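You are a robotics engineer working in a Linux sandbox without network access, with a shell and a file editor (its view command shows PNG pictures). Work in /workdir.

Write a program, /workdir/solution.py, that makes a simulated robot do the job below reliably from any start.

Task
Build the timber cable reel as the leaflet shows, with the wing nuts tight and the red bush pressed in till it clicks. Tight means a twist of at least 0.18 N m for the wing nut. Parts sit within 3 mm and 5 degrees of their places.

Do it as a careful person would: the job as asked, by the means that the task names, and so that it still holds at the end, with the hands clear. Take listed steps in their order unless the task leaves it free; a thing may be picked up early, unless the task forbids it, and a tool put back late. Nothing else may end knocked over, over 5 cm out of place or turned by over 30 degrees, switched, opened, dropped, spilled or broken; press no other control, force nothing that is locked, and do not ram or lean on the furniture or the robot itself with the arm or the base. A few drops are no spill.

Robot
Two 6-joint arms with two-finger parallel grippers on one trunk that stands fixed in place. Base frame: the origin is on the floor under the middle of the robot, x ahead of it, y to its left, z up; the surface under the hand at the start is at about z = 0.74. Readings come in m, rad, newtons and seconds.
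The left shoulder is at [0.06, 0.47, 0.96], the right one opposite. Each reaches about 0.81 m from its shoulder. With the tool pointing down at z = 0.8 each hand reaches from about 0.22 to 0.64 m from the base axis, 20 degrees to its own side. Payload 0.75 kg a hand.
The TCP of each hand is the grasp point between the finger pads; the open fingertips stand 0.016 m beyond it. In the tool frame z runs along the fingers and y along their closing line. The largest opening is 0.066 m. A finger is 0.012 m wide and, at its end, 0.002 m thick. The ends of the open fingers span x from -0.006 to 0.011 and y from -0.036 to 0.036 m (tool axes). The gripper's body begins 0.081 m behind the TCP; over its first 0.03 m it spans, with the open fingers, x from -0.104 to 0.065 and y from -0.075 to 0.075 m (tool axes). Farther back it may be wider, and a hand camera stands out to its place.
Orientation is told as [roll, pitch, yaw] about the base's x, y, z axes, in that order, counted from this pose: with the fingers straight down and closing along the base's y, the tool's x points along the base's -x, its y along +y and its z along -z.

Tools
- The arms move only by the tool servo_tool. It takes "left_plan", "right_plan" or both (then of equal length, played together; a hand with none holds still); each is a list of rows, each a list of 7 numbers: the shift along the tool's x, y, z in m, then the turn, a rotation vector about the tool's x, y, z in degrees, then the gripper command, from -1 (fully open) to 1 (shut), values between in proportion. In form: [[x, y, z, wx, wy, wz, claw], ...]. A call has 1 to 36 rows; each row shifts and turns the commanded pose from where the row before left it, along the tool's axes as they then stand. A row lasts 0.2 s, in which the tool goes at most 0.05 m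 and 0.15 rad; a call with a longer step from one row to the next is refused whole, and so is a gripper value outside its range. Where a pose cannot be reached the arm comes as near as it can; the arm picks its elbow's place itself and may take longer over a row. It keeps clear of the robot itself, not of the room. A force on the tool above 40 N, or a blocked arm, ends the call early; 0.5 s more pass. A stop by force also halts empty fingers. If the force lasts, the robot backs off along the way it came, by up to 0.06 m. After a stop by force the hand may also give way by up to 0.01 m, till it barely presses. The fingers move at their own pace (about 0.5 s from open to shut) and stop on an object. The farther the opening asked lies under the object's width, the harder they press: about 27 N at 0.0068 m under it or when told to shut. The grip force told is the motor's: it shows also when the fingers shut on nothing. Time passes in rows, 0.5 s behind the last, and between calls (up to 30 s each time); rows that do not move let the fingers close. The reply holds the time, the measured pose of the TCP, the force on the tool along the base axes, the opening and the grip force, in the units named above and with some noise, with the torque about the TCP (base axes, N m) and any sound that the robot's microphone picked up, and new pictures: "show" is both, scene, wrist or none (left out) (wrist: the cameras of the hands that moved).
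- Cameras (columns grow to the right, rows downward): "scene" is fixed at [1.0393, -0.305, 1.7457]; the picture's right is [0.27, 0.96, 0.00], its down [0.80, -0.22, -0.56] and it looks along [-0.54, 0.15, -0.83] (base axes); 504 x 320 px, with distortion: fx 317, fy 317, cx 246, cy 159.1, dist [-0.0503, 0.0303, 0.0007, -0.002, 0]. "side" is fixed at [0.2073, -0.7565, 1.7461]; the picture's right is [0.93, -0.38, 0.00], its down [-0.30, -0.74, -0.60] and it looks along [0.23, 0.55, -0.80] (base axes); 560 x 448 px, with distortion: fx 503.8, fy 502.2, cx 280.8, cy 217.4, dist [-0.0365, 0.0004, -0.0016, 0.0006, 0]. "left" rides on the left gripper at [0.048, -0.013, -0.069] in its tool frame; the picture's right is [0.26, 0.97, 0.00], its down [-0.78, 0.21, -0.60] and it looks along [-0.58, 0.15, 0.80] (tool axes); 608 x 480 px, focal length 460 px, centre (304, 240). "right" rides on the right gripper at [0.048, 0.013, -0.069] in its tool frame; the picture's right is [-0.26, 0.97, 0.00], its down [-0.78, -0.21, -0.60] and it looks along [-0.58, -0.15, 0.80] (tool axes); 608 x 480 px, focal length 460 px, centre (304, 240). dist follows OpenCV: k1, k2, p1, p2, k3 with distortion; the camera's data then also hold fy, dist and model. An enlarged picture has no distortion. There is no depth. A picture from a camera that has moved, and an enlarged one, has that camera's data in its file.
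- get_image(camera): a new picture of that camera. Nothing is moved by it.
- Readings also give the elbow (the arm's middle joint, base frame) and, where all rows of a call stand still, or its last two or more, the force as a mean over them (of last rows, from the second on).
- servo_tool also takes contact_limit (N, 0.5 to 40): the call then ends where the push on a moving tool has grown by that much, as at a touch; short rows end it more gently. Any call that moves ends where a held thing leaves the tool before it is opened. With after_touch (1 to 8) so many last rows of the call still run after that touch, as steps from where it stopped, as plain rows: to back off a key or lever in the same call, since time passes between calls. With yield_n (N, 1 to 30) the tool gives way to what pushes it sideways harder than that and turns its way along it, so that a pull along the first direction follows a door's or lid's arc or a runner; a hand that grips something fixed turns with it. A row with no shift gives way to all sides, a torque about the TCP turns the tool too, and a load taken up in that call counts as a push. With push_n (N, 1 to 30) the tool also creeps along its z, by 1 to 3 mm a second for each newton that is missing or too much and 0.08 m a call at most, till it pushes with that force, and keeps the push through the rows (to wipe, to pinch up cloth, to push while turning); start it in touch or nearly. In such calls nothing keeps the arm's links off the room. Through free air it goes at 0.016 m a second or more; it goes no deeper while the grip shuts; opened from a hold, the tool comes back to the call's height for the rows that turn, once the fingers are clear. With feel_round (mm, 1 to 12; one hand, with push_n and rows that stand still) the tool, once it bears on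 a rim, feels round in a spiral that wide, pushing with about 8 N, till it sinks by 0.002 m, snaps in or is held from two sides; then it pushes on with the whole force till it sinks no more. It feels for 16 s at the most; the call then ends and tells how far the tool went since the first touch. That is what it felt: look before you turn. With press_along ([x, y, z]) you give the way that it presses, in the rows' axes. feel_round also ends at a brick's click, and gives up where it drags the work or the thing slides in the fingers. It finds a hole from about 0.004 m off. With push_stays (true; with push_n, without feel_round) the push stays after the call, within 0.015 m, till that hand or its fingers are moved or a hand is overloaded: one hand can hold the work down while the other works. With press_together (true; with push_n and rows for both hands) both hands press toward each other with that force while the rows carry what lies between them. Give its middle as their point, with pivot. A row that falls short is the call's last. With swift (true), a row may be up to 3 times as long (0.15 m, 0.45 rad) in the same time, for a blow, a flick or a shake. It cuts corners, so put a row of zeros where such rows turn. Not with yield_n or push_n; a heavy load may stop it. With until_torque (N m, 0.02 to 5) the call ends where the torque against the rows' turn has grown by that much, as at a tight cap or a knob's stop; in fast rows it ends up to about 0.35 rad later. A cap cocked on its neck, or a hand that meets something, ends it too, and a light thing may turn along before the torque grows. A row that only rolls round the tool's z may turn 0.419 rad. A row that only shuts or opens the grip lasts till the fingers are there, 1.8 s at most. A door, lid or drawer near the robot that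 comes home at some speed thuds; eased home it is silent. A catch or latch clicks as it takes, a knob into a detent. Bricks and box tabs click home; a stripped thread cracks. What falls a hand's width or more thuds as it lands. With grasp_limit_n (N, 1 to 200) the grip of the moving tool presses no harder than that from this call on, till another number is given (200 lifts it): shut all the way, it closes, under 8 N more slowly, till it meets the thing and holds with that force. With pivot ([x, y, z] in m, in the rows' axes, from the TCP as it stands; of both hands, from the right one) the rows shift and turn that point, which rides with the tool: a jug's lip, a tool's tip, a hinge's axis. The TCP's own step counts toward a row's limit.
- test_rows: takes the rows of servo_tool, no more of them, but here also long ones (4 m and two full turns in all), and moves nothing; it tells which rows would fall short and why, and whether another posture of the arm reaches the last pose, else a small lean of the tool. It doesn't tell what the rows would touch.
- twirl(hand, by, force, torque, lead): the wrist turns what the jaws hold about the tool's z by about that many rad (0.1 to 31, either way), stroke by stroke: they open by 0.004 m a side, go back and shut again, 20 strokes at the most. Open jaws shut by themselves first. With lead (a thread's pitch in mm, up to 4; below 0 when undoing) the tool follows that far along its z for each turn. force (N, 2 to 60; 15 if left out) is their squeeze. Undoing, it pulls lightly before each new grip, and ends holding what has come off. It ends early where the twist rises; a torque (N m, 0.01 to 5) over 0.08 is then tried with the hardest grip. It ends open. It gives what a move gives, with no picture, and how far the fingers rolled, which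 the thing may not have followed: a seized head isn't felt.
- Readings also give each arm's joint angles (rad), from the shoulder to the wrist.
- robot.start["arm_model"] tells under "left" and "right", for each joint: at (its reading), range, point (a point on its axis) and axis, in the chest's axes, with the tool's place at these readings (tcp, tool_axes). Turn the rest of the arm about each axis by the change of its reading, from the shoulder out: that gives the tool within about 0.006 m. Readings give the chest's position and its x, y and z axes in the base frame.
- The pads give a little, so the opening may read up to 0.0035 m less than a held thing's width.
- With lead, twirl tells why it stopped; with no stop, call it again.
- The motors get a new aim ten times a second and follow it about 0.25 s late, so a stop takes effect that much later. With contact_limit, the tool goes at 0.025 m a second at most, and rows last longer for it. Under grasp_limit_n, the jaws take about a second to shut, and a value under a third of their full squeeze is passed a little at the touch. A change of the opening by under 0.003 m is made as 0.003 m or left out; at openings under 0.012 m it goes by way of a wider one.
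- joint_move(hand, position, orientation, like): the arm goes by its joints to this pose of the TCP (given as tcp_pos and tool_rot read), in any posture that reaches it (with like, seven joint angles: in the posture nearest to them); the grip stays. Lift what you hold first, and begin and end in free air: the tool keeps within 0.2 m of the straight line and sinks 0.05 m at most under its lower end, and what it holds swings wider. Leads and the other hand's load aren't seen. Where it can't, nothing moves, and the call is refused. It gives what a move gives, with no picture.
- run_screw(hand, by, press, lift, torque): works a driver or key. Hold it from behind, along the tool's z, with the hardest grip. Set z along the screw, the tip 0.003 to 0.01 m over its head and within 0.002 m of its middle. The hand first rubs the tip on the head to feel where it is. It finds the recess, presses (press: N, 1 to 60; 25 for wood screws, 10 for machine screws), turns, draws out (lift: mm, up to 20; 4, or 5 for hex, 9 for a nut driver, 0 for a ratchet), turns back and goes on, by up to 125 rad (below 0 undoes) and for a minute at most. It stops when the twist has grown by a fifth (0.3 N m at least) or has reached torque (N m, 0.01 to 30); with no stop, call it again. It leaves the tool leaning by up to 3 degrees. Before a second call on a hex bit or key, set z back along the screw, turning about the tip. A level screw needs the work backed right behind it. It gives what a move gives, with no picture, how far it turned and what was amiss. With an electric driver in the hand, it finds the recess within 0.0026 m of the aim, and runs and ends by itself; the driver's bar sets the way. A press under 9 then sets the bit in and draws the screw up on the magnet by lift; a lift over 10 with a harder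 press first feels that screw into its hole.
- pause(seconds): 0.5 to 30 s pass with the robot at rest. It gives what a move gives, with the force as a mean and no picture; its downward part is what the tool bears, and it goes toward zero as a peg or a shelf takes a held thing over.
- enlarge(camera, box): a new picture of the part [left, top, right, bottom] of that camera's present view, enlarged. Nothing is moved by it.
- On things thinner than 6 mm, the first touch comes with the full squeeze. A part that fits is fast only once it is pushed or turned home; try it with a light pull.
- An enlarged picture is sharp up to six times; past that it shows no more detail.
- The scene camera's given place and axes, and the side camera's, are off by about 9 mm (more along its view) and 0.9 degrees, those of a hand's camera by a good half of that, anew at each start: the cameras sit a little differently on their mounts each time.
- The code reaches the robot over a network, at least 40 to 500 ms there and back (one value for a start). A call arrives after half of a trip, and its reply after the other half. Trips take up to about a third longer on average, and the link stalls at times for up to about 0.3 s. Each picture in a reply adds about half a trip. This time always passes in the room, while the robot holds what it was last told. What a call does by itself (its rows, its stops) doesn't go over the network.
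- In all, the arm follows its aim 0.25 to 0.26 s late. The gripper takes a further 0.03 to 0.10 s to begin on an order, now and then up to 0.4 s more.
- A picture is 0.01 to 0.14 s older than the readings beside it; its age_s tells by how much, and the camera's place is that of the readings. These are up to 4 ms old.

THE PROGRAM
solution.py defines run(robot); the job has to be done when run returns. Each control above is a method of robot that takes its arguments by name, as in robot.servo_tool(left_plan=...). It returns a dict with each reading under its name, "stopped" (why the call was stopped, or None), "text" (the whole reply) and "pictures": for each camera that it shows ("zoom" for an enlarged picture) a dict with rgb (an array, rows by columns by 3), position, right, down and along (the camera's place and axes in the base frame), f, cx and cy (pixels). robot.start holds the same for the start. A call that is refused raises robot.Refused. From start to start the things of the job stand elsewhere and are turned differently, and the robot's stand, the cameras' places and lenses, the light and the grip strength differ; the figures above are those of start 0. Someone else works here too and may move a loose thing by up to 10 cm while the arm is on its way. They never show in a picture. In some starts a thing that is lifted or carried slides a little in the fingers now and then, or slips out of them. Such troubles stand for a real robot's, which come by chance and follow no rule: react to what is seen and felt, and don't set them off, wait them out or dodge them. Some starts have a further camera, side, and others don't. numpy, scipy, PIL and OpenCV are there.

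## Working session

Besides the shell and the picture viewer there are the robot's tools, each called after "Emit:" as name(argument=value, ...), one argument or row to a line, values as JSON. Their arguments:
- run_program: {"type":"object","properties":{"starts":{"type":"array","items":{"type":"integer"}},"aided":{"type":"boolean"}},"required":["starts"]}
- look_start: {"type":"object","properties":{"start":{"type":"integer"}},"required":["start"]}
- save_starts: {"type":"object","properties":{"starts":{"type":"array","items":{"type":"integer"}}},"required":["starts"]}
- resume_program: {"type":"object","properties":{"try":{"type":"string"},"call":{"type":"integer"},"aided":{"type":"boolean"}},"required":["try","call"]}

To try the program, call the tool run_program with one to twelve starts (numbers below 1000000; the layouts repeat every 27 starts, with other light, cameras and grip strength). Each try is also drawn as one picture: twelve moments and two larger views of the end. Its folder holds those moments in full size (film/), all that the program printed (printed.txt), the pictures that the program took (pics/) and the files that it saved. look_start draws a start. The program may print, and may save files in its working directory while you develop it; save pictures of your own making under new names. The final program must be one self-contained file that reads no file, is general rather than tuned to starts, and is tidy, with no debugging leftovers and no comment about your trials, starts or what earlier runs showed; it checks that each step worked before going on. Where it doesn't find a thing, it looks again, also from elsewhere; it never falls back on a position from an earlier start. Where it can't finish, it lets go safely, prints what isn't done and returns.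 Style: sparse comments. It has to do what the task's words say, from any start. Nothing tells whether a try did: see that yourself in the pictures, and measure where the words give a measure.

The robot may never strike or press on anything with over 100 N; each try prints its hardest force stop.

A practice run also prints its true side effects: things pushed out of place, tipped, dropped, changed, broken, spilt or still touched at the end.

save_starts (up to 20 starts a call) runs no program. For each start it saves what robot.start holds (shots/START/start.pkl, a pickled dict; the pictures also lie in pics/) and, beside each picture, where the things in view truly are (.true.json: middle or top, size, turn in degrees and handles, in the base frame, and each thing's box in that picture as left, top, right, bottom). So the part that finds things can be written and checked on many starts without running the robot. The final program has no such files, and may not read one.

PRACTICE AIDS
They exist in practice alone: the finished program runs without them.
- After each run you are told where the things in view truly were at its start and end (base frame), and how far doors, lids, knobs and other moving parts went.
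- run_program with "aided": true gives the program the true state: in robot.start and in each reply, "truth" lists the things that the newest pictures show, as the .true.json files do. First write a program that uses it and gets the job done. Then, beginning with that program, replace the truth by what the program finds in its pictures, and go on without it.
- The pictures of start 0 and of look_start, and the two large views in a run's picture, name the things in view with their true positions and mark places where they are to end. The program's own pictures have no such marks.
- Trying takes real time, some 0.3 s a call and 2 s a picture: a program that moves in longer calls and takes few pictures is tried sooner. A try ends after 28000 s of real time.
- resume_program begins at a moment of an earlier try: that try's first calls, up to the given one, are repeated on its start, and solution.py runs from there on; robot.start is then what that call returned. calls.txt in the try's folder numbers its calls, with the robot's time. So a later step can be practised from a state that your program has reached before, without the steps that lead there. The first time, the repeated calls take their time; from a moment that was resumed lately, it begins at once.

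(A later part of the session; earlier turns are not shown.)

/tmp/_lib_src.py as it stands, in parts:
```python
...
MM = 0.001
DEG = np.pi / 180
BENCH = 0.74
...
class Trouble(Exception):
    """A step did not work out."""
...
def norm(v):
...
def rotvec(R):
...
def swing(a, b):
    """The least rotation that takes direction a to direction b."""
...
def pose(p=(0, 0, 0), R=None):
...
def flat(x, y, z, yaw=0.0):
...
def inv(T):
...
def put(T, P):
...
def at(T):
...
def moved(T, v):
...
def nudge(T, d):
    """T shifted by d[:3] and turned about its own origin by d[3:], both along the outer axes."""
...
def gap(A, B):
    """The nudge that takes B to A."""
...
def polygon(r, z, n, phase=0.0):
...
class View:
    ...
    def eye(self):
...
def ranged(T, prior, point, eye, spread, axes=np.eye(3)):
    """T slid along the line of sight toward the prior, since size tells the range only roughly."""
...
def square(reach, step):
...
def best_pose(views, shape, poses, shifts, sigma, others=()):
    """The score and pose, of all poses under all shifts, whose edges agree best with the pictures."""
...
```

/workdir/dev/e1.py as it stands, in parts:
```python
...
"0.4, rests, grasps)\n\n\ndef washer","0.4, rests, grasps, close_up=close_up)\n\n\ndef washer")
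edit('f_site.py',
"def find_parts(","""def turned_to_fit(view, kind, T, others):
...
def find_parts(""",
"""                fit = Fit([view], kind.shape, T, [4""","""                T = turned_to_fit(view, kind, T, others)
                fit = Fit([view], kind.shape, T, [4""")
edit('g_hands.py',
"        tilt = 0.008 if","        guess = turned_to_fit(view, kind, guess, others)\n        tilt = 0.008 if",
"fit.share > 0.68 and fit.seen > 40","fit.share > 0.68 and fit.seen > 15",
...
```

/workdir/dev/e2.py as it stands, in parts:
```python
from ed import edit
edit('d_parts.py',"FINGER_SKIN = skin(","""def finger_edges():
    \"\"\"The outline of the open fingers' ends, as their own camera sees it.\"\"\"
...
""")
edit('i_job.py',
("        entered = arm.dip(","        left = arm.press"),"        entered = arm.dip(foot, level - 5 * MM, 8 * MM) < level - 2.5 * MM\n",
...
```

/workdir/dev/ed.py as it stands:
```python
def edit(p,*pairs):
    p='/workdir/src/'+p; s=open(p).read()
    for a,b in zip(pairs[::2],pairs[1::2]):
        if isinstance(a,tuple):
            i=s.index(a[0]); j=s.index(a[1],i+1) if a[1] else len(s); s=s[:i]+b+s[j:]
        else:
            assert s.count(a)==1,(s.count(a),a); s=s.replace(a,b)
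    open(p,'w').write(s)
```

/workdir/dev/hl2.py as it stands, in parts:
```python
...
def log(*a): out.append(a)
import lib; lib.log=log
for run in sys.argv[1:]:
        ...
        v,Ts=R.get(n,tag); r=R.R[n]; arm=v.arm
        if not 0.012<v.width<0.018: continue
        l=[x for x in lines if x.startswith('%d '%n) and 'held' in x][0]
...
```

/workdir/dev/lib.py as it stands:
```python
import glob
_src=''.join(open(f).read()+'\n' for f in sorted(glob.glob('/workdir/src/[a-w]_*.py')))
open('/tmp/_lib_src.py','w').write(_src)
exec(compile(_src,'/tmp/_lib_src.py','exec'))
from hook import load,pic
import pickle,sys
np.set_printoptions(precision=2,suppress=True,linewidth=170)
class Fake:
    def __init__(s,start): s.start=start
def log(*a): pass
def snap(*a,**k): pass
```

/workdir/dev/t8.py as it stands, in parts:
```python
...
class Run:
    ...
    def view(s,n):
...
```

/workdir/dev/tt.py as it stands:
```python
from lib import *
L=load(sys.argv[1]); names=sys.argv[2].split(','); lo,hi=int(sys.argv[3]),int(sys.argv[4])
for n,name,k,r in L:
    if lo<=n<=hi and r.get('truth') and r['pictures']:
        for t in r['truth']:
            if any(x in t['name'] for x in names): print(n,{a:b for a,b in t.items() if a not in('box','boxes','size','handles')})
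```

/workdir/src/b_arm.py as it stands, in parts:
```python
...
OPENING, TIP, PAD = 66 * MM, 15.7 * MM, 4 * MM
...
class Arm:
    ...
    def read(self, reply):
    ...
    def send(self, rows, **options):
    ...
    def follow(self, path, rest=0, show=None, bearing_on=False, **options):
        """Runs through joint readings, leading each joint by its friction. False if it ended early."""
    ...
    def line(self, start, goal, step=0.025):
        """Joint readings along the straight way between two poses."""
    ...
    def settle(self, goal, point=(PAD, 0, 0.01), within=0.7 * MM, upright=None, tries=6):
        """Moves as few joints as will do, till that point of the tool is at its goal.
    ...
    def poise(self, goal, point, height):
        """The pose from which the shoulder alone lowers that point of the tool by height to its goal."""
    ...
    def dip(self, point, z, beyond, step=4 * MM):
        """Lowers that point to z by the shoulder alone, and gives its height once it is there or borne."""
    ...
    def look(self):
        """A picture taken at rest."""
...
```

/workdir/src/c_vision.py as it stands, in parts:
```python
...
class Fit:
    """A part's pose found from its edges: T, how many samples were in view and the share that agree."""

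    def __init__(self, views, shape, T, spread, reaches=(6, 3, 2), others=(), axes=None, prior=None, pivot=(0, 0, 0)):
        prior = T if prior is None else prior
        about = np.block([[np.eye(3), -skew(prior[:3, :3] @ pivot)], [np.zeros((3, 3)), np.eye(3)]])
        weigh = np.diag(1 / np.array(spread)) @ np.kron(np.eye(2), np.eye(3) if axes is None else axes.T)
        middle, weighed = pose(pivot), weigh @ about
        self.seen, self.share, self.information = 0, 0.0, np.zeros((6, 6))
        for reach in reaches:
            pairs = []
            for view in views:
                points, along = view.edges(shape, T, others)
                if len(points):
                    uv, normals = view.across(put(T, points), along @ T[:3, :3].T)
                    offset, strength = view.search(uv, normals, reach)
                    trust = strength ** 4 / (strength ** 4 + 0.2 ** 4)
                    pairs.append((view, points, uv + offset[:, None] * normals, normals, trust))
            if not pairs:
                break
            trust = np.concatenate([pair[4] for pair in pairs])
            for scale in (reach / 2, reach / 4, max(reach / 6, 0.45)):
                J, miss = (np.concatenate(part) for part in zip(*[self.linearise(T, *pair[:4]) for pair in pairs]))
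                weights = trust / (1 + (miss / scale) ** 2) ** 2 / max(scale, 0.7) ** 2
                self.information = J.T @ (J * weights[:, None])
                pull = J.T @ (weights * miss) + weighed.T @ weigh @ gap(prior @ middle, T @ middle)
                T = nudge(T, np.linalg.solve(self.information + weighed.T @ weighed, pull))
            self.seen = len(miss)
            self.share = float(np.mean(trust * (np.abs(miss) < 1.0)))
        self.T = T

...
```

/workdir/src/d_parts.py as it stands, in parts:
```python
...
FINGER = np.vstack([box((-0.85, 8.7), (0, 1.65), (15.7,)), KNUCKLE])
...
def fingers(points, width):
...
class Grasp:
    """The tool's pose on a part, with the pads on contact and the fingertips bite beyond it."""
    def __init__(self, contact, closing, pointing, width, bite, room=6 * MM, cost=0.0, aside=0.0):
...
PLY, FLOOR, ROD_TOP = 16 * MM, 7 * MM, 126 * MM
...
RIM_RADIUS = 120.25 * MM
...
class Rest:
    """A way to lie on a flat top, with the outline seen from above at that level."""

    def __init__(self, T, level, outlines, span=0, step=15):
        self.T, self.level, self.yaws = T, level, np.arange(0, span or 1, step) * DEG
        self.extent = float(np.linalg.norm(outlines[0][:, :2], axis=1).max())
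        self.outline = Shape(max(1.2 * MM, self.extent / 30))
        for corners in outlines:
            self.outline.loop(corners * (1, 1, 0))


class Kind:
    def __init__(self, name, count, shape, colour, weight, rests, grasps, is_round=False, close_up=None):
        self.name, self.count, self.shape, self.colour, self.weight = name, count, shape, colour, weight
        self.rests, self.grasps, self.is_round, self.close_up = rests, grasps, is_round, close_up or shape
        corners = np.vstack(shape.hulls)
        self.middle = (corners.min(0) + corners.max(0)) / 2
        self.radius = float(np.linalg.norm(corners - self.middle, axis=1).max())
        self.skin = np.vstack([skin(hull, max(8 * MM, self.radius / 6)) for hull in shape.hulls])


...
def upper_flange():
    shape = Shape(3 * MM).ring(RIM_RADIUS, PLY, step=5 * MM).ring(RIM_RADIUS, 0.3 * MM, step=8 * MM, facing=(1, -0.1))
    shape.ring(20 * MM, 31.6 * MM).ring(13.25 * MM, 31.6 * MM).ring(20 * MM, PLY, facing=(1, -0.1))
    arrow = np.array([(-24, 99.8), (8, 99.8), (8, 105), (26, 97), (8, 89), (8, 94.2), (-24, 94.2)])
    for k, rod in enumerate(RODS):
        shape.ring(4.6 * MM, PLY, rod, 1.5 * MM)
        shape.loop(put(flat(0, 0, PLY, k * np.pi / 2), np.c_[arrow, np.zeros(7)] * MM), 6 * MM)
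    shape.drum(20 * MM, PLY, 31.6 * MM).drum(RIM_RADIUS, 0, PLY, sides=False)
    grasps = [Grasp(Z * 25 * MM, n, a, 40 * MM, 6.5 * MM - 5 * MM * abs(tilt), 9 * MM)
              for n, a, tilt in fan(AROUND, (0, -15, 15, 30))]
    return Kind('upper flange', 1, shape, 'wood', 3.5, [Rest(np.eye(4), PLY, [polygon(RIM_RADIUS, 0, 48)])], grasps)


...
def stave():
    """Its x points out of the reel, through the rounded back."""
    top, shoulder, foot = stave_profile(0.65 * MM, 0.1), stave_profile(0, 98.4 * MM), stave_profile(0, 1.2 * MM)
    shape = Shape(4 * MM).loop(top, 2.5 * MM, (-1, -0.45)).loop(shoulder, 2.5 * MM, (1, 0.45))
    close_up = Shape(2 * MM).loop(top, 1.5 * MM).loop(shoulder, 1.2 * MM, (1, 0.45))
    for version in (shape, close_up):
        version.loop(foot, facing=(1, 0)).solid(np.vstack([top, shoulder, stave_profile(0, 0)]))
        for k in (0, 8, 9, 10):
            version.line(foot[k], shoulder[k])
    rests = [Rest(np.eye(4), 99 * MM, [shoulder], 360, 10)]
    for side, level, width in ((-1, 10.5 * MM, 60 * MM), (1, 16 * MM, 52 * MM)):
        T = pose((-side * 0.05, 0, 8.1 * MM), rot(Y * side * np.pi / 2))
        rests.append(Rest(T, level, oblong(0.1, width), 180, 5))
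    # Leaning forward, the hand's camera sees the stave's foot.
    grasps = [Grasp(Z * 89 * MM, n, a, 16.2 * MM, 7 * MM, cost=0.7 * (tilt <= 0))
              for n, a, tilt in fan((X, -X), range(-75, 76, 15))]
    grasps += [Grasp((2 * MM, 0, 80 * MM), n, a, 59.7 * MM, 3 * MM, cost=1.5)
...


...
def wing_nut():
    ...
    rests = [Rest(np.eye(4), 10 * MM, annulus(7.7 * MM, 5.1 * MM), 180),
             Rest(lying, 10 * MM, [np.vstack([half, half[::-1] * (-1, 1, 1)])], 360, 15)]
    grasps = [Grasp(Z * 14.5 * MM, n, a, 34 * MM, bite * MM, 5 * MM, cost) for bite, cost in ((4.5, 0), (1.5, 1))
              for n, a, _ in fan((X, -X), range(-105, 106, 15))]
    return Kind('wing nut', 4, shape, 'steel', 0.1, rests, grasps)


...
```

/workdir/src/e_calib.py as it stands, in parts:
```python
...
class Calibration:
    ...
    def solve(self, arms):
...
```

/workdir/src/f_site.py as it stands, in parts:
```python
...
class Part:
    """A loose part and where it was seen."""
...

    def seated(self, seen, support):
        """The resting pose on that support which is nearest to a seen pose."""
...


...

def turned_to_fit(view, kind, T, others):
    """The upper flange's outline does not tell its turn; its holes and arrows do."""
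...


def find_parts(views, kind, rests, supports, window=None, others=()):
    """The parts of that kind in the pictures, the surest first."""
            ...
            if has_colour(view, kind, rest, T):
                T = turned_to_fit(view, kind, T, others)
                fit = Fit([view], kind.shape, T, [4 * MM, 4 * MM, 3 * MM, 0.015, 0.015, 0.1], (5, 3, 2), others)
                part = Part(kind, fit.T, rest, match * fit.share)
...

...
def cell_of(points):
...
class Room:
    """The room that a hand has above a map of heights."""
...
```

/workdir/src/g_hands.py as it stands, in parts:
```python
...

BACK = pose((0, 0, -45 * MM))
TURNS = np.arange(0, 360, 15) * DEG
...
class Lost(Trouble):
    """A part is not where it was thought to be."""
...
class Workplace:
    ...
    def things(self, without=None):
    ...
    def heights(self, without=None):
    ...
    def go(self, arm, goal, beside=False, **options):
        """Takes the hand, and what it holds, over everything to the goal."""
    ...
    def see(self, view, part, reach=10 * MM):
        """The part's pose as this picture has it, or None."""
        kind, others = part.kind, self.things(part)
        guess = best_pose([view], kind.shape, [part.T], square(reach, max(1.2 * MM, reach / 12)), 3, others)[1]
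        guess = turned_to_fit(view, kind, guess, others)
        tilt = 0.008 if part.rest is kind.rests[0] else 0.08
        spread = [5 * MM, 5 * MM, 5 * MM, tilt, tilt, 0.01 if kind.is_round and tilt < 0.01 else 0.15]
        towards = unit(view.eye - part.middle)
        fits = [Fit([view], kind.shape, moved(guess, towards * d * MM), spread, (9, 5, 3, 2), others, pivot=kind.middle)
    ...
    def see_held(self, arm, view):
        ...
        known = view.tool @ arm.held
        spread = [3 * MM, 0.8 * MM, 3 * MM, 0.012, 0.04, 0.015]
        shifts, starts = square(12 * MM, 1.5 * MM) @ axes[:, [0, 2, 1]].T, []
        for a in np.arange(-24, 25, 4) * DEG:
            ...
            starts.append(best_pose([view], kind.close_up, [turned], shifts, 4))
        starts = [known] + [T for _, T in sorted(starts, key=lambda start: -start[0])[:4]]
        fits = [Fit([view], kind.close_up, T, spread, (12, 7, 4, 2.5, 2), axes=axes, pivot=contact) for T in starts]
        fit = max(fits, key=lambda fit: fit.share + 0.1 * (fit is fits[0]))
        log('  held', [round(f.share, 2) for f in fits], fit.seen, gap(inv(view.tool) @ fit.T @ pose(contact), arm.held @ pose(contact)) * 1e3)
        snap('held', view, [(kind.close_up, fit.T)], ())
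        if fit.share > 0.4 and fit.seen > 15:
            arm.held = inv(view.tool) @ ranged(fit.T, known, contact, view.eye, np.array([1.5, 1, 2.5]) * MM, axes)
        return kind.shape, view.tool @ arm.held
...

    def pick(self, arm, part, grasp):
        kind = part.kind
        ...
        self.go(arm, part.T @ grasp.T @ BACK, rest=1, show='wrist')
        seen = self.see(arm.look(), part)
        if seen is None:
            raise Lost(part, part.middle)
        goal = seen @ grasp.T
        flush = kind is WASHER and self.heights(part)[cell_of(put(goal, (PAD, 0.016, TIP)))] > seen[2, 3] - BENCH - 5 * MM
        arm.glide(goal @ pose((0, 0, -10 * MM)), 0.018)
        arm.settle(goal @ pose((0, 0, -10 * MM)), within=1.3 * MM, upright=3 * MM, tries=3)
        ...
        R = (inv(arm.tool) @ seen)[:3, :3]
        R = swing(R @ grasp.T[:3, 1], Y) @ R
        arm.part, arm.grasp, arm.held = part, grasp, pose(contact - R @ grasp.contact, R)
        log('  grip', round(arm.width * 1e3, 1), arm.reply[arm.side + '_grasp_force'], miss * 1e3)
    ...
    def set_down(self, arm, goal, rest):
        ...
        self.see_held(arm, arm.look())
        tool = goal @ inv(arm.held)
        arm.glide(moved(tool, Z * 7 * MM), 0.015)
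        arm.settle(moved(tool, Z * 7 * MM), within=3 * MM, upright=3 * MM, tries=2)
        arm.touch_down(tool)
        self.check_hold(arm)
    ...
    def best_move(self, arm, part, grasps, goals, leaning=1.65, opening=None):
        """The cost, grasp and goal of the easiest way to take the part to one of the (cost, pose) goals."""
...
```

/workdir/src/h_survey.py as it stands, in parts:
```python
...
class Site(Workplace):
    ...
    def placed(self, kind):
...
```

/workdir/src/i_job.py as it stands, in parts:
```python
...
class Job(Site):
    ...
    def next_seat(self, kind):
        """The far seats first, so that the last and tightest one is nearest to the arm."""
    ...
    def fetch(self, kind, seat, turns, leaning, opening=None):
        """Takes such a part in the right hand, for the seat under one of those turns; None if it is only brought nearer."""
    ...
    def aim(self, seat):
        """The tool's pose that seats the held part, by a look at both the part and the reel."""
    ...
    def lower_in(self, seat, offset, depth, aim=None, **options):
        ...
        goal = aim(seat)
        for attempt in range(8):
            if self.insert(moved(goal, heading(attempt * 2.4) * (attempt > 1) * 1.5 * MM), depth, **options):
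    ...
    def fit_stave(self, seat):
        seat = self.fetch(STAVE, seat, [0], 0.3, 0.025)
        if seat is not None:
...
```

View /workdir/v/a.png

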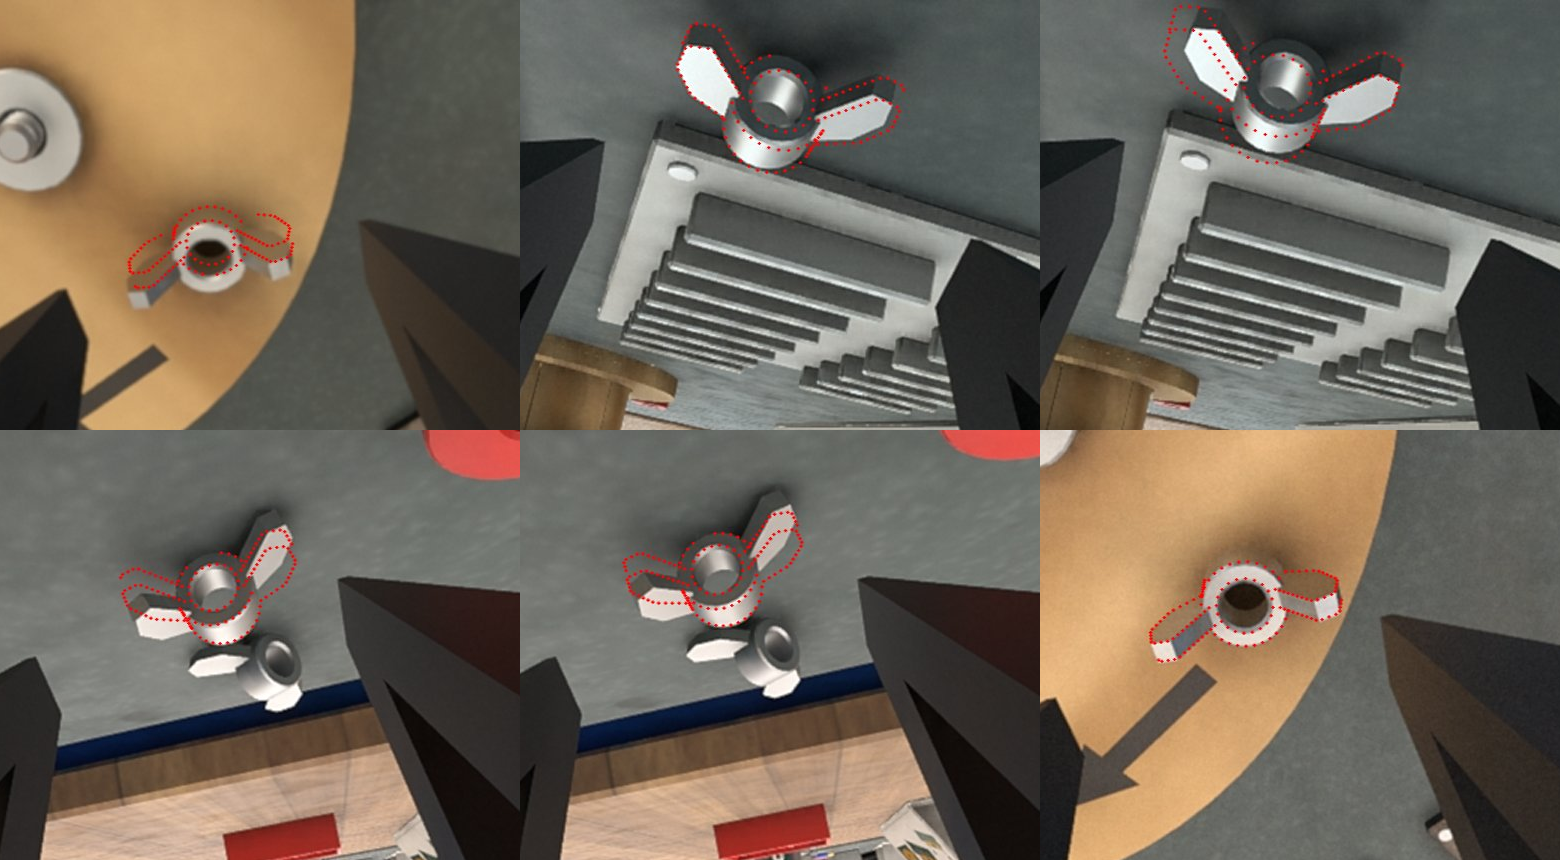

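```bash
cd /workdir; sed -n '/^4[0-7][0-9] /p' runs/014_start25/dbg.txt | grep -v settle | cut -c1-140 | head -40; sed -n '/^4[1-4][0-9] /p' runs/014_start22/dbg.txt | grep -v settle | cut -c1-140;python3 dev/tt.py 014_start22 "lower fl" 400 450 | cut -c1-100
```

```text
404 776   grip 15.1 32.7 [ 0.1 -0.1 -0.1 -1.4  1.1 -1. ]
407 787   held [0.69, 0.49, 0.56, 0.69, 0.66] 123 [ 0.9 -0.2 -0.9  8.4 29.2  9.7]
407 787   reel 0.89 61 [ 0.3  0.5  0.6 -0.5  0.  -0.6]
411 792   dip 8.0 1.5
412 793   insert True [  2.7   5.7   4.9  18.7 -10.6   7. ]
414 795   held [0.68, 0.56, 0.67, 0.66, 0.41] 120 [  0.6   0.2  -1.2   4.1 -58.4   2.1]
414 795   reel 0.96 57 [ 0.  -0.2  0.5 -0.3 -0.4  1.8]
420 801   dip 8.0 1.6
421 803   insert True [  2.6   6.3   5.2  13.8 -12.7   2.8]
423 805   held [0.64, 0.56, 0.57, 0.49, 0.53] 127 [  0.4   0.1  -0.9   0.6 -72.   -1.7]
423 805   reel 0.98 50 [-0.  -0.2  0.7  0.  -0.9  0.4]
431 813   dip 8.0 2.2
432 814   insert True [  2.4   6.3   5.6  18.9 -13.4  12.4]
434 817   held [0.71, 0.61, 0.71, 0.44, 0.72] 121 [  0.5  -0.   -0.4   2.8 -55.7   2.5]
434 817   reel 0.98 44 [-0.3 -0.2  0.3  0.9  0.4  2. ]
444 827   dip 8.0 1.9
445 828   insert True [  2.4   7.9   4.9  22.  -12.5   6. ]
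447 831   held [0.52, 0.74, 0.76, 0.78, 0.41] 147 [  -0.1   -0.2    0.4   46.3 -240.7   -6.6]
447 831   reel 0.93 44 [ 0.3  0.1  0.3  1.4 -1.3  0.1]
452 836   dip 8.0 4.1
452 836   insert False [  2.5   6.1   8.6  13.3 -11.8   2.1]
454 839   held [0.76, 0.72, 0.77, 0.75, 0.78] 142 [  0.1  -0.5   0.2   1.  -22.2   8.7]
454 839   reel 0.94 31 [  2.2   2.5   0.2  -2.2  -1.7 -32.9]
459 844   dip 8.0 4.2
459 844   insert False [ 3.2  2.1  8.7  4.7 -9.4 -1.4]
461 847   held [0.75, 0.75, 0.74, 0.77, 0.73] 142 [ 0.1  0.1  0.1 -1.3  1.4 -1. ]
461 847   reel 0.94 39 [  1.3   1.3   0.2  -1.4  -1.8 -23.4]
467 853   dip 8.0 4.0
467 853   insert False [ 2.1  2.4  8.5 11.8 -8.5 -2.1]
469 855   held [0.75, 0.75, 0.76, 0.73, 0.77] 140 [ 0.8  0.1 -0.8 -0.2 19.3  0.9]
469 855   reel 1.0 38 [ 0.5  1.3  0.2  1.4 -1.  -8.6]
474 860   dip 8.0 4.7
474 860   insert False [ 1.6  2.5  9.2  9.3 -5.1 -3.9]
476 863   held [0.78, 0.78, 0.78, 0.77, 0.75] 142 [  0.3   0.1  -0.8  -0.2 -13.3   0.9]
476 863   reel 1.0 38 [ 0.4 -0.2  0.3  1.1 -1.7 -1.1]
476 863 TROUBLE Trouble('the stave does not go in')
476 863 set right [ 446. -578.  740.] q [-0.3  0.6  1.4  0.1  1.5 -0. ]
477 870   held [0.65, 0.64, 0.65, 0.68, 0.68] 143 [-0.  -0.3  0.7 -4.3 10.2  6.4]
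412 810   dip 0.0 -1.5
413 812   insert True [ 0.7 -0.7 -0.2 -2.1  1.4 -2. ]
416 816   see upper flange 0.83 211 [ 1.1 -0.5 -0.5 -0.6 -1.7 -3. ]
416 816 === step 10 cpu 50 pics 90
416 816 fetch washer inf
416 816 shift washer [('right', inf), ('left', np.float64(1.53))]
416 816 pick left washer [328.4  88.3 756. ] tilt 0 q [-0.9  0.7  1.6 -0.1  0.9  0.1]
418 824   see washer 0.91 77 [-1.4 -1.2 -7.2  0.1  0.7 -0. ]
425 830   touch 7.0 [-1.3  0.9 -3.4  2.9  4.3 -4. ]
426 832   grip 21.3 33.0 [-1.3  0.9 -3.4  2.9  4.3 -4. ]
427 833 set left [310.  20. 740.] q [-1.   0.8  1.3 -0.1  1.  -0.8]
428 836   held [0.23, 0.43, 0.45, 0.48, 0.46] 49 [  -3.9   -0.4    9.5   -1.3 -347.3   -0.5]
433 841   touch 3.0 [ 4.8  1.2  0.9  8.  -1.8 20.8]
435 844 === step 10 cpu 52 pics 92
435 844 fetch washer 0.2
435 844 pick right washer [314.8  21.1 740. ] tilt 0 q [ 1.1  1.   1.   0.1  1.2 -0.2]
437 853   see washer 0.61 79 [ 8.8 -1.1  0.6  1.1  1.   0. ]
443 859   touch 3.0 [-0.1 -2.1  1.  -7.   1.3  6. ]
444 861   grip 21.3 33.1 [-0.1 -2.1  1.  -7.   1.3  6. ]
446 865   held [0.64, 0.64, 0.8, 0.52, 0.64] 56 [ -2.8  -0.1   2.3   0.1 -19.8  -0. ]
446 865   reel 0.15 148 [ 4.8 -6.9  1.4  0.1  0.1 -6.6]
446 865 TROUBLE Moved('the reel was lost from sight')
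448 872   reel 0.97 487 [  0.1  -0.1  -0.4  -9.1 -13.9 -10.4]
448 872 set right [ 418. -290.  854.] q [0.5 0.3 1.8 0.1 1.1 0. ]
400 {'name': 'lower flange', 'centre': [0.396, -0.165, 0.803], 'yaw': 90.0, 'tilt': 0, 'foot_top_z':
407 {'name': 'lower flange', 'centre': [0.396, -0.165, 0.803], 'yaw': 90.0, 'tilt': 0, 'foot_top_z':
408 {'name': 'lower flange', 'centre': [0.396, -0.165, 0.803], 'yaw': 90.0, 'tilt': 0, 'foot_top_z':
416 {'name': 'lower flange', 'centre': [0.396, -0.165, 0.803], 'yaw': 90.0, 'tilt': 0, 'foot_top_z':
418 {'name': 'lower flange', 'centre': [0.396, -0.165, 0.803], 'yaw': 90.0, 'tilt': 0, 'foot_top_z':
428 {'name': 'lower flange', 'centre': [0.396, -0.165, 0.803], 'yaw': 90.0, 'tilt': 0, 'foot_top_z':
437 {'name': 'lower flange', 'centre': [0.405, -0.179, 0.803], 'yaw': 87.0, 'tilt': 0, 'foot_top_z':
446 {'name': 'lower flange', 'centre': [0.405, -0.179, 0.803], 'yaw': 87.0, 'tilt': 0, 'foot_top_z':
448 {'name': 'lower flange', 'centre': [0.405, -0.179, 0.803], 'yaw': 87.0, 'tilt': 0, 'foot_top_z':
450 {'name': 'lower flange', 'centre': [0.405, -0.179, 0.803], 'yaw': 87.0, 'tilt': 0, 'foot_top_z':
```

```bash
cd /workdir/dev; cat > e3.py <<'E'
from ed import edit
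edit('c_vision.py',
"others=(), axes=None, prior=None, pivot=(0, 0, 0)):","others=(), axes=None, prior=None, pivot=(0, 0, 0),\n                 blunt=1):",
"/ max(scale, 0.7) ** 2\n                self.information = J.T @ (J * weights[:, None])\n","/ max(scale, 0.7 * blunt) ** 2\n",
"np.linalg.solve(self.information + weighed.T @ weighed, pull)","np.linalg.solve(J.T @ (J * weights[:, None]) + weighed.T @ weighed, pull)",
"self.seen, self.share, self.information = 0, 0.0, np.zeros((6, 6))","self.seen, self.share = 0, 0.0")
edit('g_hands.py',
("        starts = [known] + [T for","        log('  held'"),
"""        starts = [known] + [T for _, T in sorted(starts, key=lambda start: -start[0])[:4]]
        fits = [Fit([view], kind.close_up, T, spread, (12, 7, 4, 2.5), axes=axes, pivot=contact, blunt=BLUNT) for T in starts]
        fit = max(fits[1:], key=lambda fit: fit.share)
        if fit.share < max(fits[0].share + 0.12, 0.55):
            fit = fits[0]
""","spread = [3 * MM, 0.8 * MM, 3 * MM, 0.012, 0.04, 0.015]","spread = [2 * MM, 0.8 * MM, 2 * MM, 0.012, PRI, 0.015]",
"BACK = pose(","BLUNT, PRI = 6, 0.012\nBACK = pose(")
E
python3 e3.py; sed -i 's/^import lib; lib.log=log/import lib,os; lib.log=log; lib.BLUNT=float(os.environ["B"]); lib.PRI=float(os.environ["P"])/; s/if not 0.012<v.width<0.018: continue/if not 0.012<v.width<0.018 or arm.side=="left": continue/' hl2.py; B=6 P=0.012 python3 hl2.py 014_start25 | cut -c1-130 > /tmp/a;  B=12 P=0.012 python3 hl2.py 014_start25 | cut -c1-130 > /tmp/b; cat /tmp/a /tmp/b
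```

```text
014_start25
163 r true 1 fit 0.7 tool 15 err [1.  0.1 0.4] [0.76, 0.79, 0.42, 0.43, 0.4] 135 [-1.  0.  1. -2.  0.  0.]
198 r true 1 fit 0.7 tool -0 err [ 0.1 -0.6 -0.1] [0.57, 0.59, 0.33, 0.58, 0.43] 123 [ 0. -0. -1. -1. -1.  3.]
206 r true 1 fit 1.9 tool -2 err [ 0.6  1.  -0.4] [0.59, 0.65, 0.5, 0.43, 0.44] 120 [-0. -0.  0. -8.  1. -4.]
218 r true 2 fit 0.9 tool -3 err [ 0.6 -2.2  0.6] [0.55, 0.7, 0.48, 0.55, 0.4] 121 [ 0.  0. -1. -2. 68.  5.]
254 r true 1 fit 1.1 tool 16 err [ 0.7 -1.1 -0.1] [0.75, 0.72, 0.35, 0.47, 0.44] 142 [-0.  0.  1.  1.  1.  3.]
293 r true 1 fit 0.6 tool -0 err [ 0.7  0.7 -0.4] [0.59, 0.49, 0.48, 0.35, 0.54] 119 [ 1. -0. -1. -5. -0. -1.]
301 r true 3 fit 2.5 tool -3 err [-0.3  0.8 -1.4] [0.45, 0.34, 0.32, 0.45, 0.31] 121 [ 0.  0. -0.  0. -0.  1.]
340 r true 1 fit 0.8 tool 14 err [ 0.7 -0.   0.3] [0.7, 0.47, 0.55, 0.5, 0.56] 161 [-0. -0. -0. -1. -2. -1.]
372 r true 1 fit 0.5 tool 15 err [ 0.2 -0.1  0.5] [0.72, 0.75, 0.41, 0.47, 0.49] 146 [-1.  0.  0. 10. -4.  6.]
407 r true 1 fit 1.3 tool 1 err [-0.3  0.2  0.3] [0.55, 0.47, 0.55, 0.45, 0.32] 125 [ 0. -0. -0.  3. -1.  3.]
414 r true 6 fit 1.8 tool -2 err [-0.5 -2.9 -0.1] [0.59, 0.55, 0.69, 0.4, 0.69] 120 [ 1. -0. -1.  5. -1.  8.]
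423 r true 7 fit 6.2 tool 2 err [ 0.2 -0.6 -0.2] [0.42, 0.6, 0.39, 0.5, 0.48] 135 [  -0.    0.   -0.    3. -140.    0.]
434 r true 8 fit 2.3 tool 6 err [ 0.4 -3.8 -0. ] [0.55, 0.67, 0.47, 0.67, 0.42] 115 [ 1.  0. -2.  3. -0.  3.]
447 r true 10 fit 11.1 tool 9 err [ 1.   1.5 -0.3] [0.48, 0.77, 0.48, 0.48, 0.37] 146 [  -0.    0.    0.    0. -208.   -6.]
454 r true 4 fit 4.4 tool 23 err [ 0.6 -1.5 -0.1] [0.77, 0.67, 0.52, 0.76, 0.51] 145 [ 1. -0. -0. -7.  1.  2.]
461 r true 4 fit 5.2 tool 24 err [ 1.6 -2.5 -0.5] [0.69, 0.62, 0.77, 0.69, 0.59] 148 [-0. -0.  0.  5. -1.  2.]
469 r true 4 fit 3.6 tool 24 err [ 0.4 -1.5  0.2] [0.67, 0.81, 0.65, 0.73, 0.54] 140 [  1.   0.  -1.  -5. -69.  -4.]
476 r true 4 fit 3.7 tool 23 err [ 0.7 -1.4  0.8] [0.73, 0.73, 0.54, 0.53, 0.45] 142 [ 0.  0. -1. -2.  1. -3.]
477 r true 5 fit 4.5 tool 24 err None [0.88, 0.88, 0.72, 0.8, 0.52] 139 [ 0. -0.  0. -2.  0. -0.]
493 r true 2 fit 1.8 tool 14 err [0.  0.  0.5] [0.71, 0.59, 0.6, 0.49, 0.36] 162 [-1. -0.  0. -7.  2.  1.]
531 r true 2 fit 1.3 tool 15 err [ 0.2 -0.1  0.5] [0.58, 0.42, 0.54, 0.53, 0.5] 143 [-1.  0.  0. 10. -4.  4.]
014_start25
163 r true 1 fit 0.8 tool 15 err [0.7 0.4 0.6] [0.74, 0.68, 0.44, 0.35, 0.44] 135 [-0.  0.  0. -0.  0.  1.]
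198 r true 1 fit 4.1 tool -0 err [ 0.  -3.6  1. ] [0.42, 0.57, 0.38, 0.54, 0.36] 118 [ 1. -0. -3.  0. 70.  1.]
206 r true 1 fit 2.1 tool -2 err [ 0.8 -2.   0.8] [0.52, 0.52, 0.37, 0.24, 0.34] 118 [-0. -0. -0. -0. -0.  1.]
218 r true 2 fit 1.2 tool -3 err [ 1.  -2.6  1.3] [0.56, 0.56, 0.28, 0.41, 0.33] 119 [-0. -0. -0. -0. -0.  1.]
254 r true 1 fit 1.0 tool 16 err [ 0.6 -1.   0. ] [0.74, 0.65, 0.3, 0.42, 0.35] 144 [ 0.  0.  0.  0. -0.  2.]
293 r true 1 fit 0.3 tool -0 err [ 0.6  0.9 -1.1] [0.41, 0.47, 0.38, 0.31, 0.52] 120 [ 0. -0. -0. -1. -0. -2.]
301 r true 3 fit 2.5 tool -3 err [-0.1  0.9 -1.9] [0.43, 0.31, 0.3, 0.34, 0.3] 121 [ 0. -0. -0. -0. -0. -1.]
340 r true 1 fit 0.8 tool 14 err [ 0.7 -0.   0.3] [0.69, 0.46, 0.55, 0.42, 0.51] 162 [-0. -0. -0. -0. -0. -1.]
372 r true 1 fit 0.3 tool 15 err [0.4 0.4 0.7] [0.36, 0.41, 0.4, 0.44, 0.47] 149 [-1.  0.  0.  1. -0.  0.]
407 r true 1 fit 1.3 tool 1 err [-0.5  0.2  0.2] [0.57, 0.45, 0.57, 0.41, 0.3] 126 [ 0. -0. -0.  0. -0.  1.]
414 r true 6 fit 1.7 tool -2 err [-1.  -2.2 -0.3] [0.36, 0.46, 0.55, 0.36, 0.41] 125 [-0.  0. -0.  0. -0.  0.]
423 r true 7 fit 6.1 tool 2 err [-0.3 -1.  -0.1] [0.26, 0.61, 0.38, 0.42, 0.45] 119 [   1.    0.   -2.    0. -140.    2.]
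434 r true 8 fit 10.3 tool 6 err [-0.4  1.8 -0.6] [0.31, 0.4, 0.55, 0.38, 0.43] 150 [  -0.    0.    0.    1. -140.   -1.]
447 r true 10 fit 11.1 tool 9 err [ 0.6  1.8 -0.9] [0.36, 0.66, 0.5, 0.43, 0.31] 150 [ -0.  -0.  -0.   1. -70.  -1.]
454 r true 4 fit 4.7 tool 23 err [ 0.3 -1.2 -0.8] [0.68, 0.58, 0.41, 0.39, 0.43] 145 [ 0. -0.  0.  0. -0. -0.]
461 r true 4 fit 3.7 tool 24 err [ 1.1 -0.5 -0.2] [0.43, 0.49, 0.76, 0.47, 0.49] 141 [  2.   0.  -2.  -0. -70.   0.]
469 r true 4 fit 3.9 tool 24 err [-0.  -1.1 -0.4] [0.74, 0.52, 0.74, 0.5, 0.51] 142 [-0.  0. -0. -0.  0.  1.]
476 r true 4 fit 3.8 tool 23 err [ 0.5 -1.1 -0.1] [0.76, 0.61, 0.53, 0.76, 0.52] 141 [-0.  0. -0.  0. -0. -0.]
477 r true 5 fit 4.5 tool 24 err None [0.66, 0.79, 0.69, 0.47, 0.47] 139 [ 1. -0. -1.  1. -0. -0.]
493 r true 2 fit 1.5 tool 14 err [ 0.2 -0.3  0.5] [0.61, 0.57, 0.43, 0.4, 0.28] 161 [-0. -0. -0. -0. -0.  0.]
531 r true 2 fit 0.7 tool 15 err [0.4 0.5 0.6] [0.19, 0.38, 0.3, 0.45, 0.23] 146 [-1.  0.  0.  0. -0.  0.]
```

```bash
cd /workdir/dev; cat > e4.py <<'E'
from ed import edit
edit('g_hands.py',
"BLUNT, PRI = 6, 0.012\n","",
("        spread = [2 * MM, 0.8 * MM, 2 * MM, 0.012, PRI","        shifts, starts"),"",
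("        fits = [Fit([view], kind.close_up","        log('  held'"),
"""        spread = np.array([2 * MM, 0.8 * MM, 2 * MM, 0.012, 0.04, kind.twist])
        fits = [Fit([view], kind.close_up, T, spread, (12, 7, 4, 2.5), axes=axes, pivot=contact, blunt=2) for T in starts]
        fit = max(fits, key=lambda fit: fit.share + 0.1 * (fit is fits[0]))
        found, turned = fit.T, norm(np.cross(fit.T[:3, 2], known[:3, 2]))
        if turned < 0.075:
            spread[4] = 0.012
            found = Fit([view], kind.close_up, found, spread, (5, 3), axes=axes, prior=known, pivot=contact, blunt=6).T
""",
"gap(inv(view.tool) @ fit.T @ pose(contact)","gap(inv(view.tool) @ found @ pose(contact)",
"[(kind.close_up, fit.T)], ())","[(kind.close_up, found)], ())",
"if fit.share > 0.4 and fit.seen > 15:","if fit.share > (0.4 if turned < 0.075 else 0.58) and fit.seen > 15:",
"ranged(fit.T, known, contact","ranged(found, known, contact",
("        kind, others = part.kind, self.things(part)","        towards = "),
"""        kind, others = part.kind, self.things(part)
        guess = best_pose([view], kind.shape, part.variants(), square(reach, max(1.2 * MM, reach / 10)), 3, others)[1]
        guess = best_pose([view], kind.shape, [guess], square(reach / 8, reach / 24), 2, others)[1]
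        tilt = 0.008 if part.rest is kind.rests[0] else 0.1
        spread = [5 * MM, 5 * MM, 5 * MM, tilt, tilt, 0.01 if kind.is_round and tilt < 0.01 else 0.15]
""",
"""        seen = self.see(arm.look(), part)
        if seen is None:
            raise Lost(part, part.middle)
        goal = seen @ grasp.T
        flush = kind is WASHER and self.heights(part)[cell_of(put(goal, (PAD, 0.016, TIP)))] > seen[2, 3] - BENCH - 5 * MM
""","""        seen = self.see(arm.look(), part)
        seen = self.see(arm.look(), part, 25 * MM) if seen is None else seen
        if seen is None:
            raise Lost(part, part.middle)
        goal, flush = self.hold_on(part, seen, grasp)
""",
"    def pick(self, arm, part, grasp):",'''    def hold_on(self, part, seen, grasp):
        """The tool's pose for that grasp, and whether the fingertips then stand on the part's support."""
        support = (part.T @ inv(part.rest.T))[2, 3]
        resting = part.seated(seen, support)
        rolled = rotvec(seen[:3, :3] @ resting[:3, :3].T)
        goal = nudge(seen @ pose(grasp.contact), np.r_[0, 0, 0, -0.4 * rolled]) @ pose(-grasp.contact) @ grasp.T
        tips = put(goal, np.vstack(fingers(FINGER, grasp.opening)))
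        lowest = tips[tips[:, 2].argmin()]
        floor = BENCH + self.heights(part)[cell_of(lowest)] + put(seen, part.kind.middle)[2] - part.middle[2]
        return moved(goal, Z * max(floor - lowest[2], 0)), lowest[2] < floor + 1.5 * MM

    def pick(self, arm, part, grasp):''',
"""        R = swing(R @ grasp.T[:3, 1], Y) @ R
""","""        R = R if kind is NUT else swing(R @ grasp.T[:3, 1], Y) @ R
""",
"""        tool = goal @ inv(arm.held)
""","""        tool = goal @ inv(arm.held)
        if Room(self.heights(part)).cost(moved(tool, Z * 2 * MM), arm.width) == np.inf:
            raise Trouble('the %s has turned in the fingers' % part.kind.name)
""")
edit('f_site.py',
("def turned_to_fit(","def find_parts("),"",
"                T = turned_to_fit(view, kind, T, others)\n","                T = best_pose([view], kind.shape, Part(kind, T, rest).variants(), square(2 * MM, 1 * MM), 2, others)[1]\n",
"    def seated(self",'''    def variants(self):
        """Its pose, turned and rolled as far as an outline seen from above leaves open."""
        middle = pose(self.kind.middle)
        rolls = [self.T @ flat(0, 0, 0, roll) @ middle for roll in self.rest.rolls]
        return [nudge(T, np.r_[np.zeros(5), yaw]) @ inv(middle) for T in rolls for yaw in self.rest.play]

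    def seated(self''')
edit('d_parts.py',
"""    def __init__(self, T, level, outlines, span=0, step=15):
        self.T, self.level, self.yaws = T, level, np.arange(0, span or 1, step) * DEG
""","""    def __init__(self, T, level, outlines, span=0, step=15, play=None, rolls=(0,)):
        self.T, self.level, self.yaws = T, level, np.arange(0, span or 1, step) * DEG
        self.play, self.rolls = np.array(play or ((-12, -6, 0, 6, 12) if span else (0,))) * DEG, np.array(rolls) * DEG
""",
"    return Kind('upper flange', 1, shape, 'wood', 3.5, [Rest(np.eye(4), PLY, [polygon(RIM_RADIUS, 0, 48)])], grasps)",
"    rest = Rest(np.eye(4), PLY, [polygon(RIM_RADIUS, 0, 48)], play=range(-45, 45, 3))\n    return Kind('upper flange', 1, shape, 'wood', 3.5, [rest], grasps)",
"(-1, 1, 1)])], 360, 15)]","(-1, 1, 1)])], 360, 15, rolls=range(-20, 21, 10))]",
"cost=0.7 * (tilt <= 0)","cost=1.2 * (tilt <= 0)",
"is_round=False, close_up=None):","is_round=False, close_up=None, twist=0.015):",
"        corners = np.vstack(shape.hulls)\n        self.middle","        self.twist, corners = twist, np.vstack(shape.hulls)\n        self.middle",
"    return Kind('wing nut', 4, shape, 'steel', 0.1, rests, grasps)","""    grasps += [Grasp(Z * 14.5 * MM, n, -Z, 34 * MM, 8 * MM, 5 * MM, aside=-PAD) for n in (X, -X)]
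    return Kind('wing nut', 4, shape, 'steel', 0.1, rests, grasps)""")
edit('d_parts.py',", twist=0.015):","):","self.twist, corners = twist, np.vstack","corners = np.vstack")
edit('g_hands.py',"0.012, 0.04, kind.twist])","0.012, 0.04, 0.015])",
"        fits = [Fit([view], kind.close_up, T, spread,","        spread[3::2] += 0.1 * np.abs(arm.held[::2, 2]) * (kind is NUT)\n        fits = [Fit([view], kind.close_up, T, spread,")
edit('i_job.py',"self.fetch(STAVE, seat, [0], 0.3, 0.025)","self.fetch(STAVE, seat, [0], 0.55, 0.025)","for attempt in range(8):","for attempt in range(4):")
E
python3 e4.py && cat > ../src/y_exp.py <<'E'
def rep(tag, r):
    print(tag, 'z %.1f' % (r['right_tcp_pos'][2] * 1e3), 'q6 %.3f' % r['right_joint angles'][6], 'w %.1f' % (r['right_width'] * 1e3), 'F', r['right_contact_force'], 'Tz', r['right_wrist_torque'][2], r['stopped'],
          [(t['centre'][2], t['tilt'], t['yaw']) for t in r.get('truth', []) if t['name'] == 'wing nut' and t['centre'][2] > .85] if r['pictures'] else '')
def experiment(job):
    arm = job.right; robot = job.robot
    part = min(job.placed(NUT), key=lambda p: norm(p.middle - arm.base) - 5 * p.middle[2])
    seat = job.next_seat(NUT)
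    goals = [(0, job.reel @ seat)]
    cost, grasp, goal = job.best_move(arm, part, NUT.grasps[-2:], goals)
    job.pick(arm, part, grasp)
    top = moved(seat, Z * (ROD_TOP - seat[2, 3]))
    best = min(((abs(q[5] + 2.7), a) for a in np.arange(0, 360, 3) * DEG for q in [arm.solve(job.reel @ top @ flat(0, 0, 0, a) @ inv(arm.held))] if q is not None))
    top = top @ flat(0, 0, 0, best[1])
    job.go(arm, moved(job.reel @ top @ inv(arm.held), Z * 0.025), rest=1, show='wrist')
    goal = job.aim(top); foot = at(arm.held); print('foot', foot * 1e3)
    entry = moved(goal, -Z * 1 * MM)
    above = arm.poise(entry, foot, 6 * MM)
    arm.follow(arm.line(arm.tool, moved(above, Z * 5 * MM), 0.012) + [arm.solve(above, -0.06)])
    arm.settle(entry, foot)
    level = put(goal, foot)[2]
    print('dip', (arm.dip(foot, level - 4 * MM, 4 * MM) - level) * 1e3)
    rep('dipped', arm.send([np.zeros(6)], show='wrist'))
    for k in range(4):
        r = arm.send([np.r_[0, 0, 0, 0, 0, 19.5]] * 4, until_torque=0.15, show='wrist'); rep('turn', r)
    print(r['text'][:900])
    arm.opening = 0.044
    rep('open', arm.send([np.zeros(6)] * 2, show='wrist'))
    rep('back', arm.send([np.r_[0, 0, 0, 0, 0, -22.5]] * 8, show='wrist'))
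    r = robot.twirl(hand='right', by=12, force=20, torque=0.25, lead=1.25); arm.read(r); rep('twirl', r); print(r['text'][:900])
    rep('after', arm.send([np.zeros(6)], show='wrist'))
E
cd ..; ./mk.sh src/x_dev.py src/y_exp.py; ls runs/014_start0/ck | tail -3
```

```text
0530_0.5544_-0.5152.pkl
0548_0.6239_0.2818.pkl
0567_0.6426_-0.5491.pkl
```

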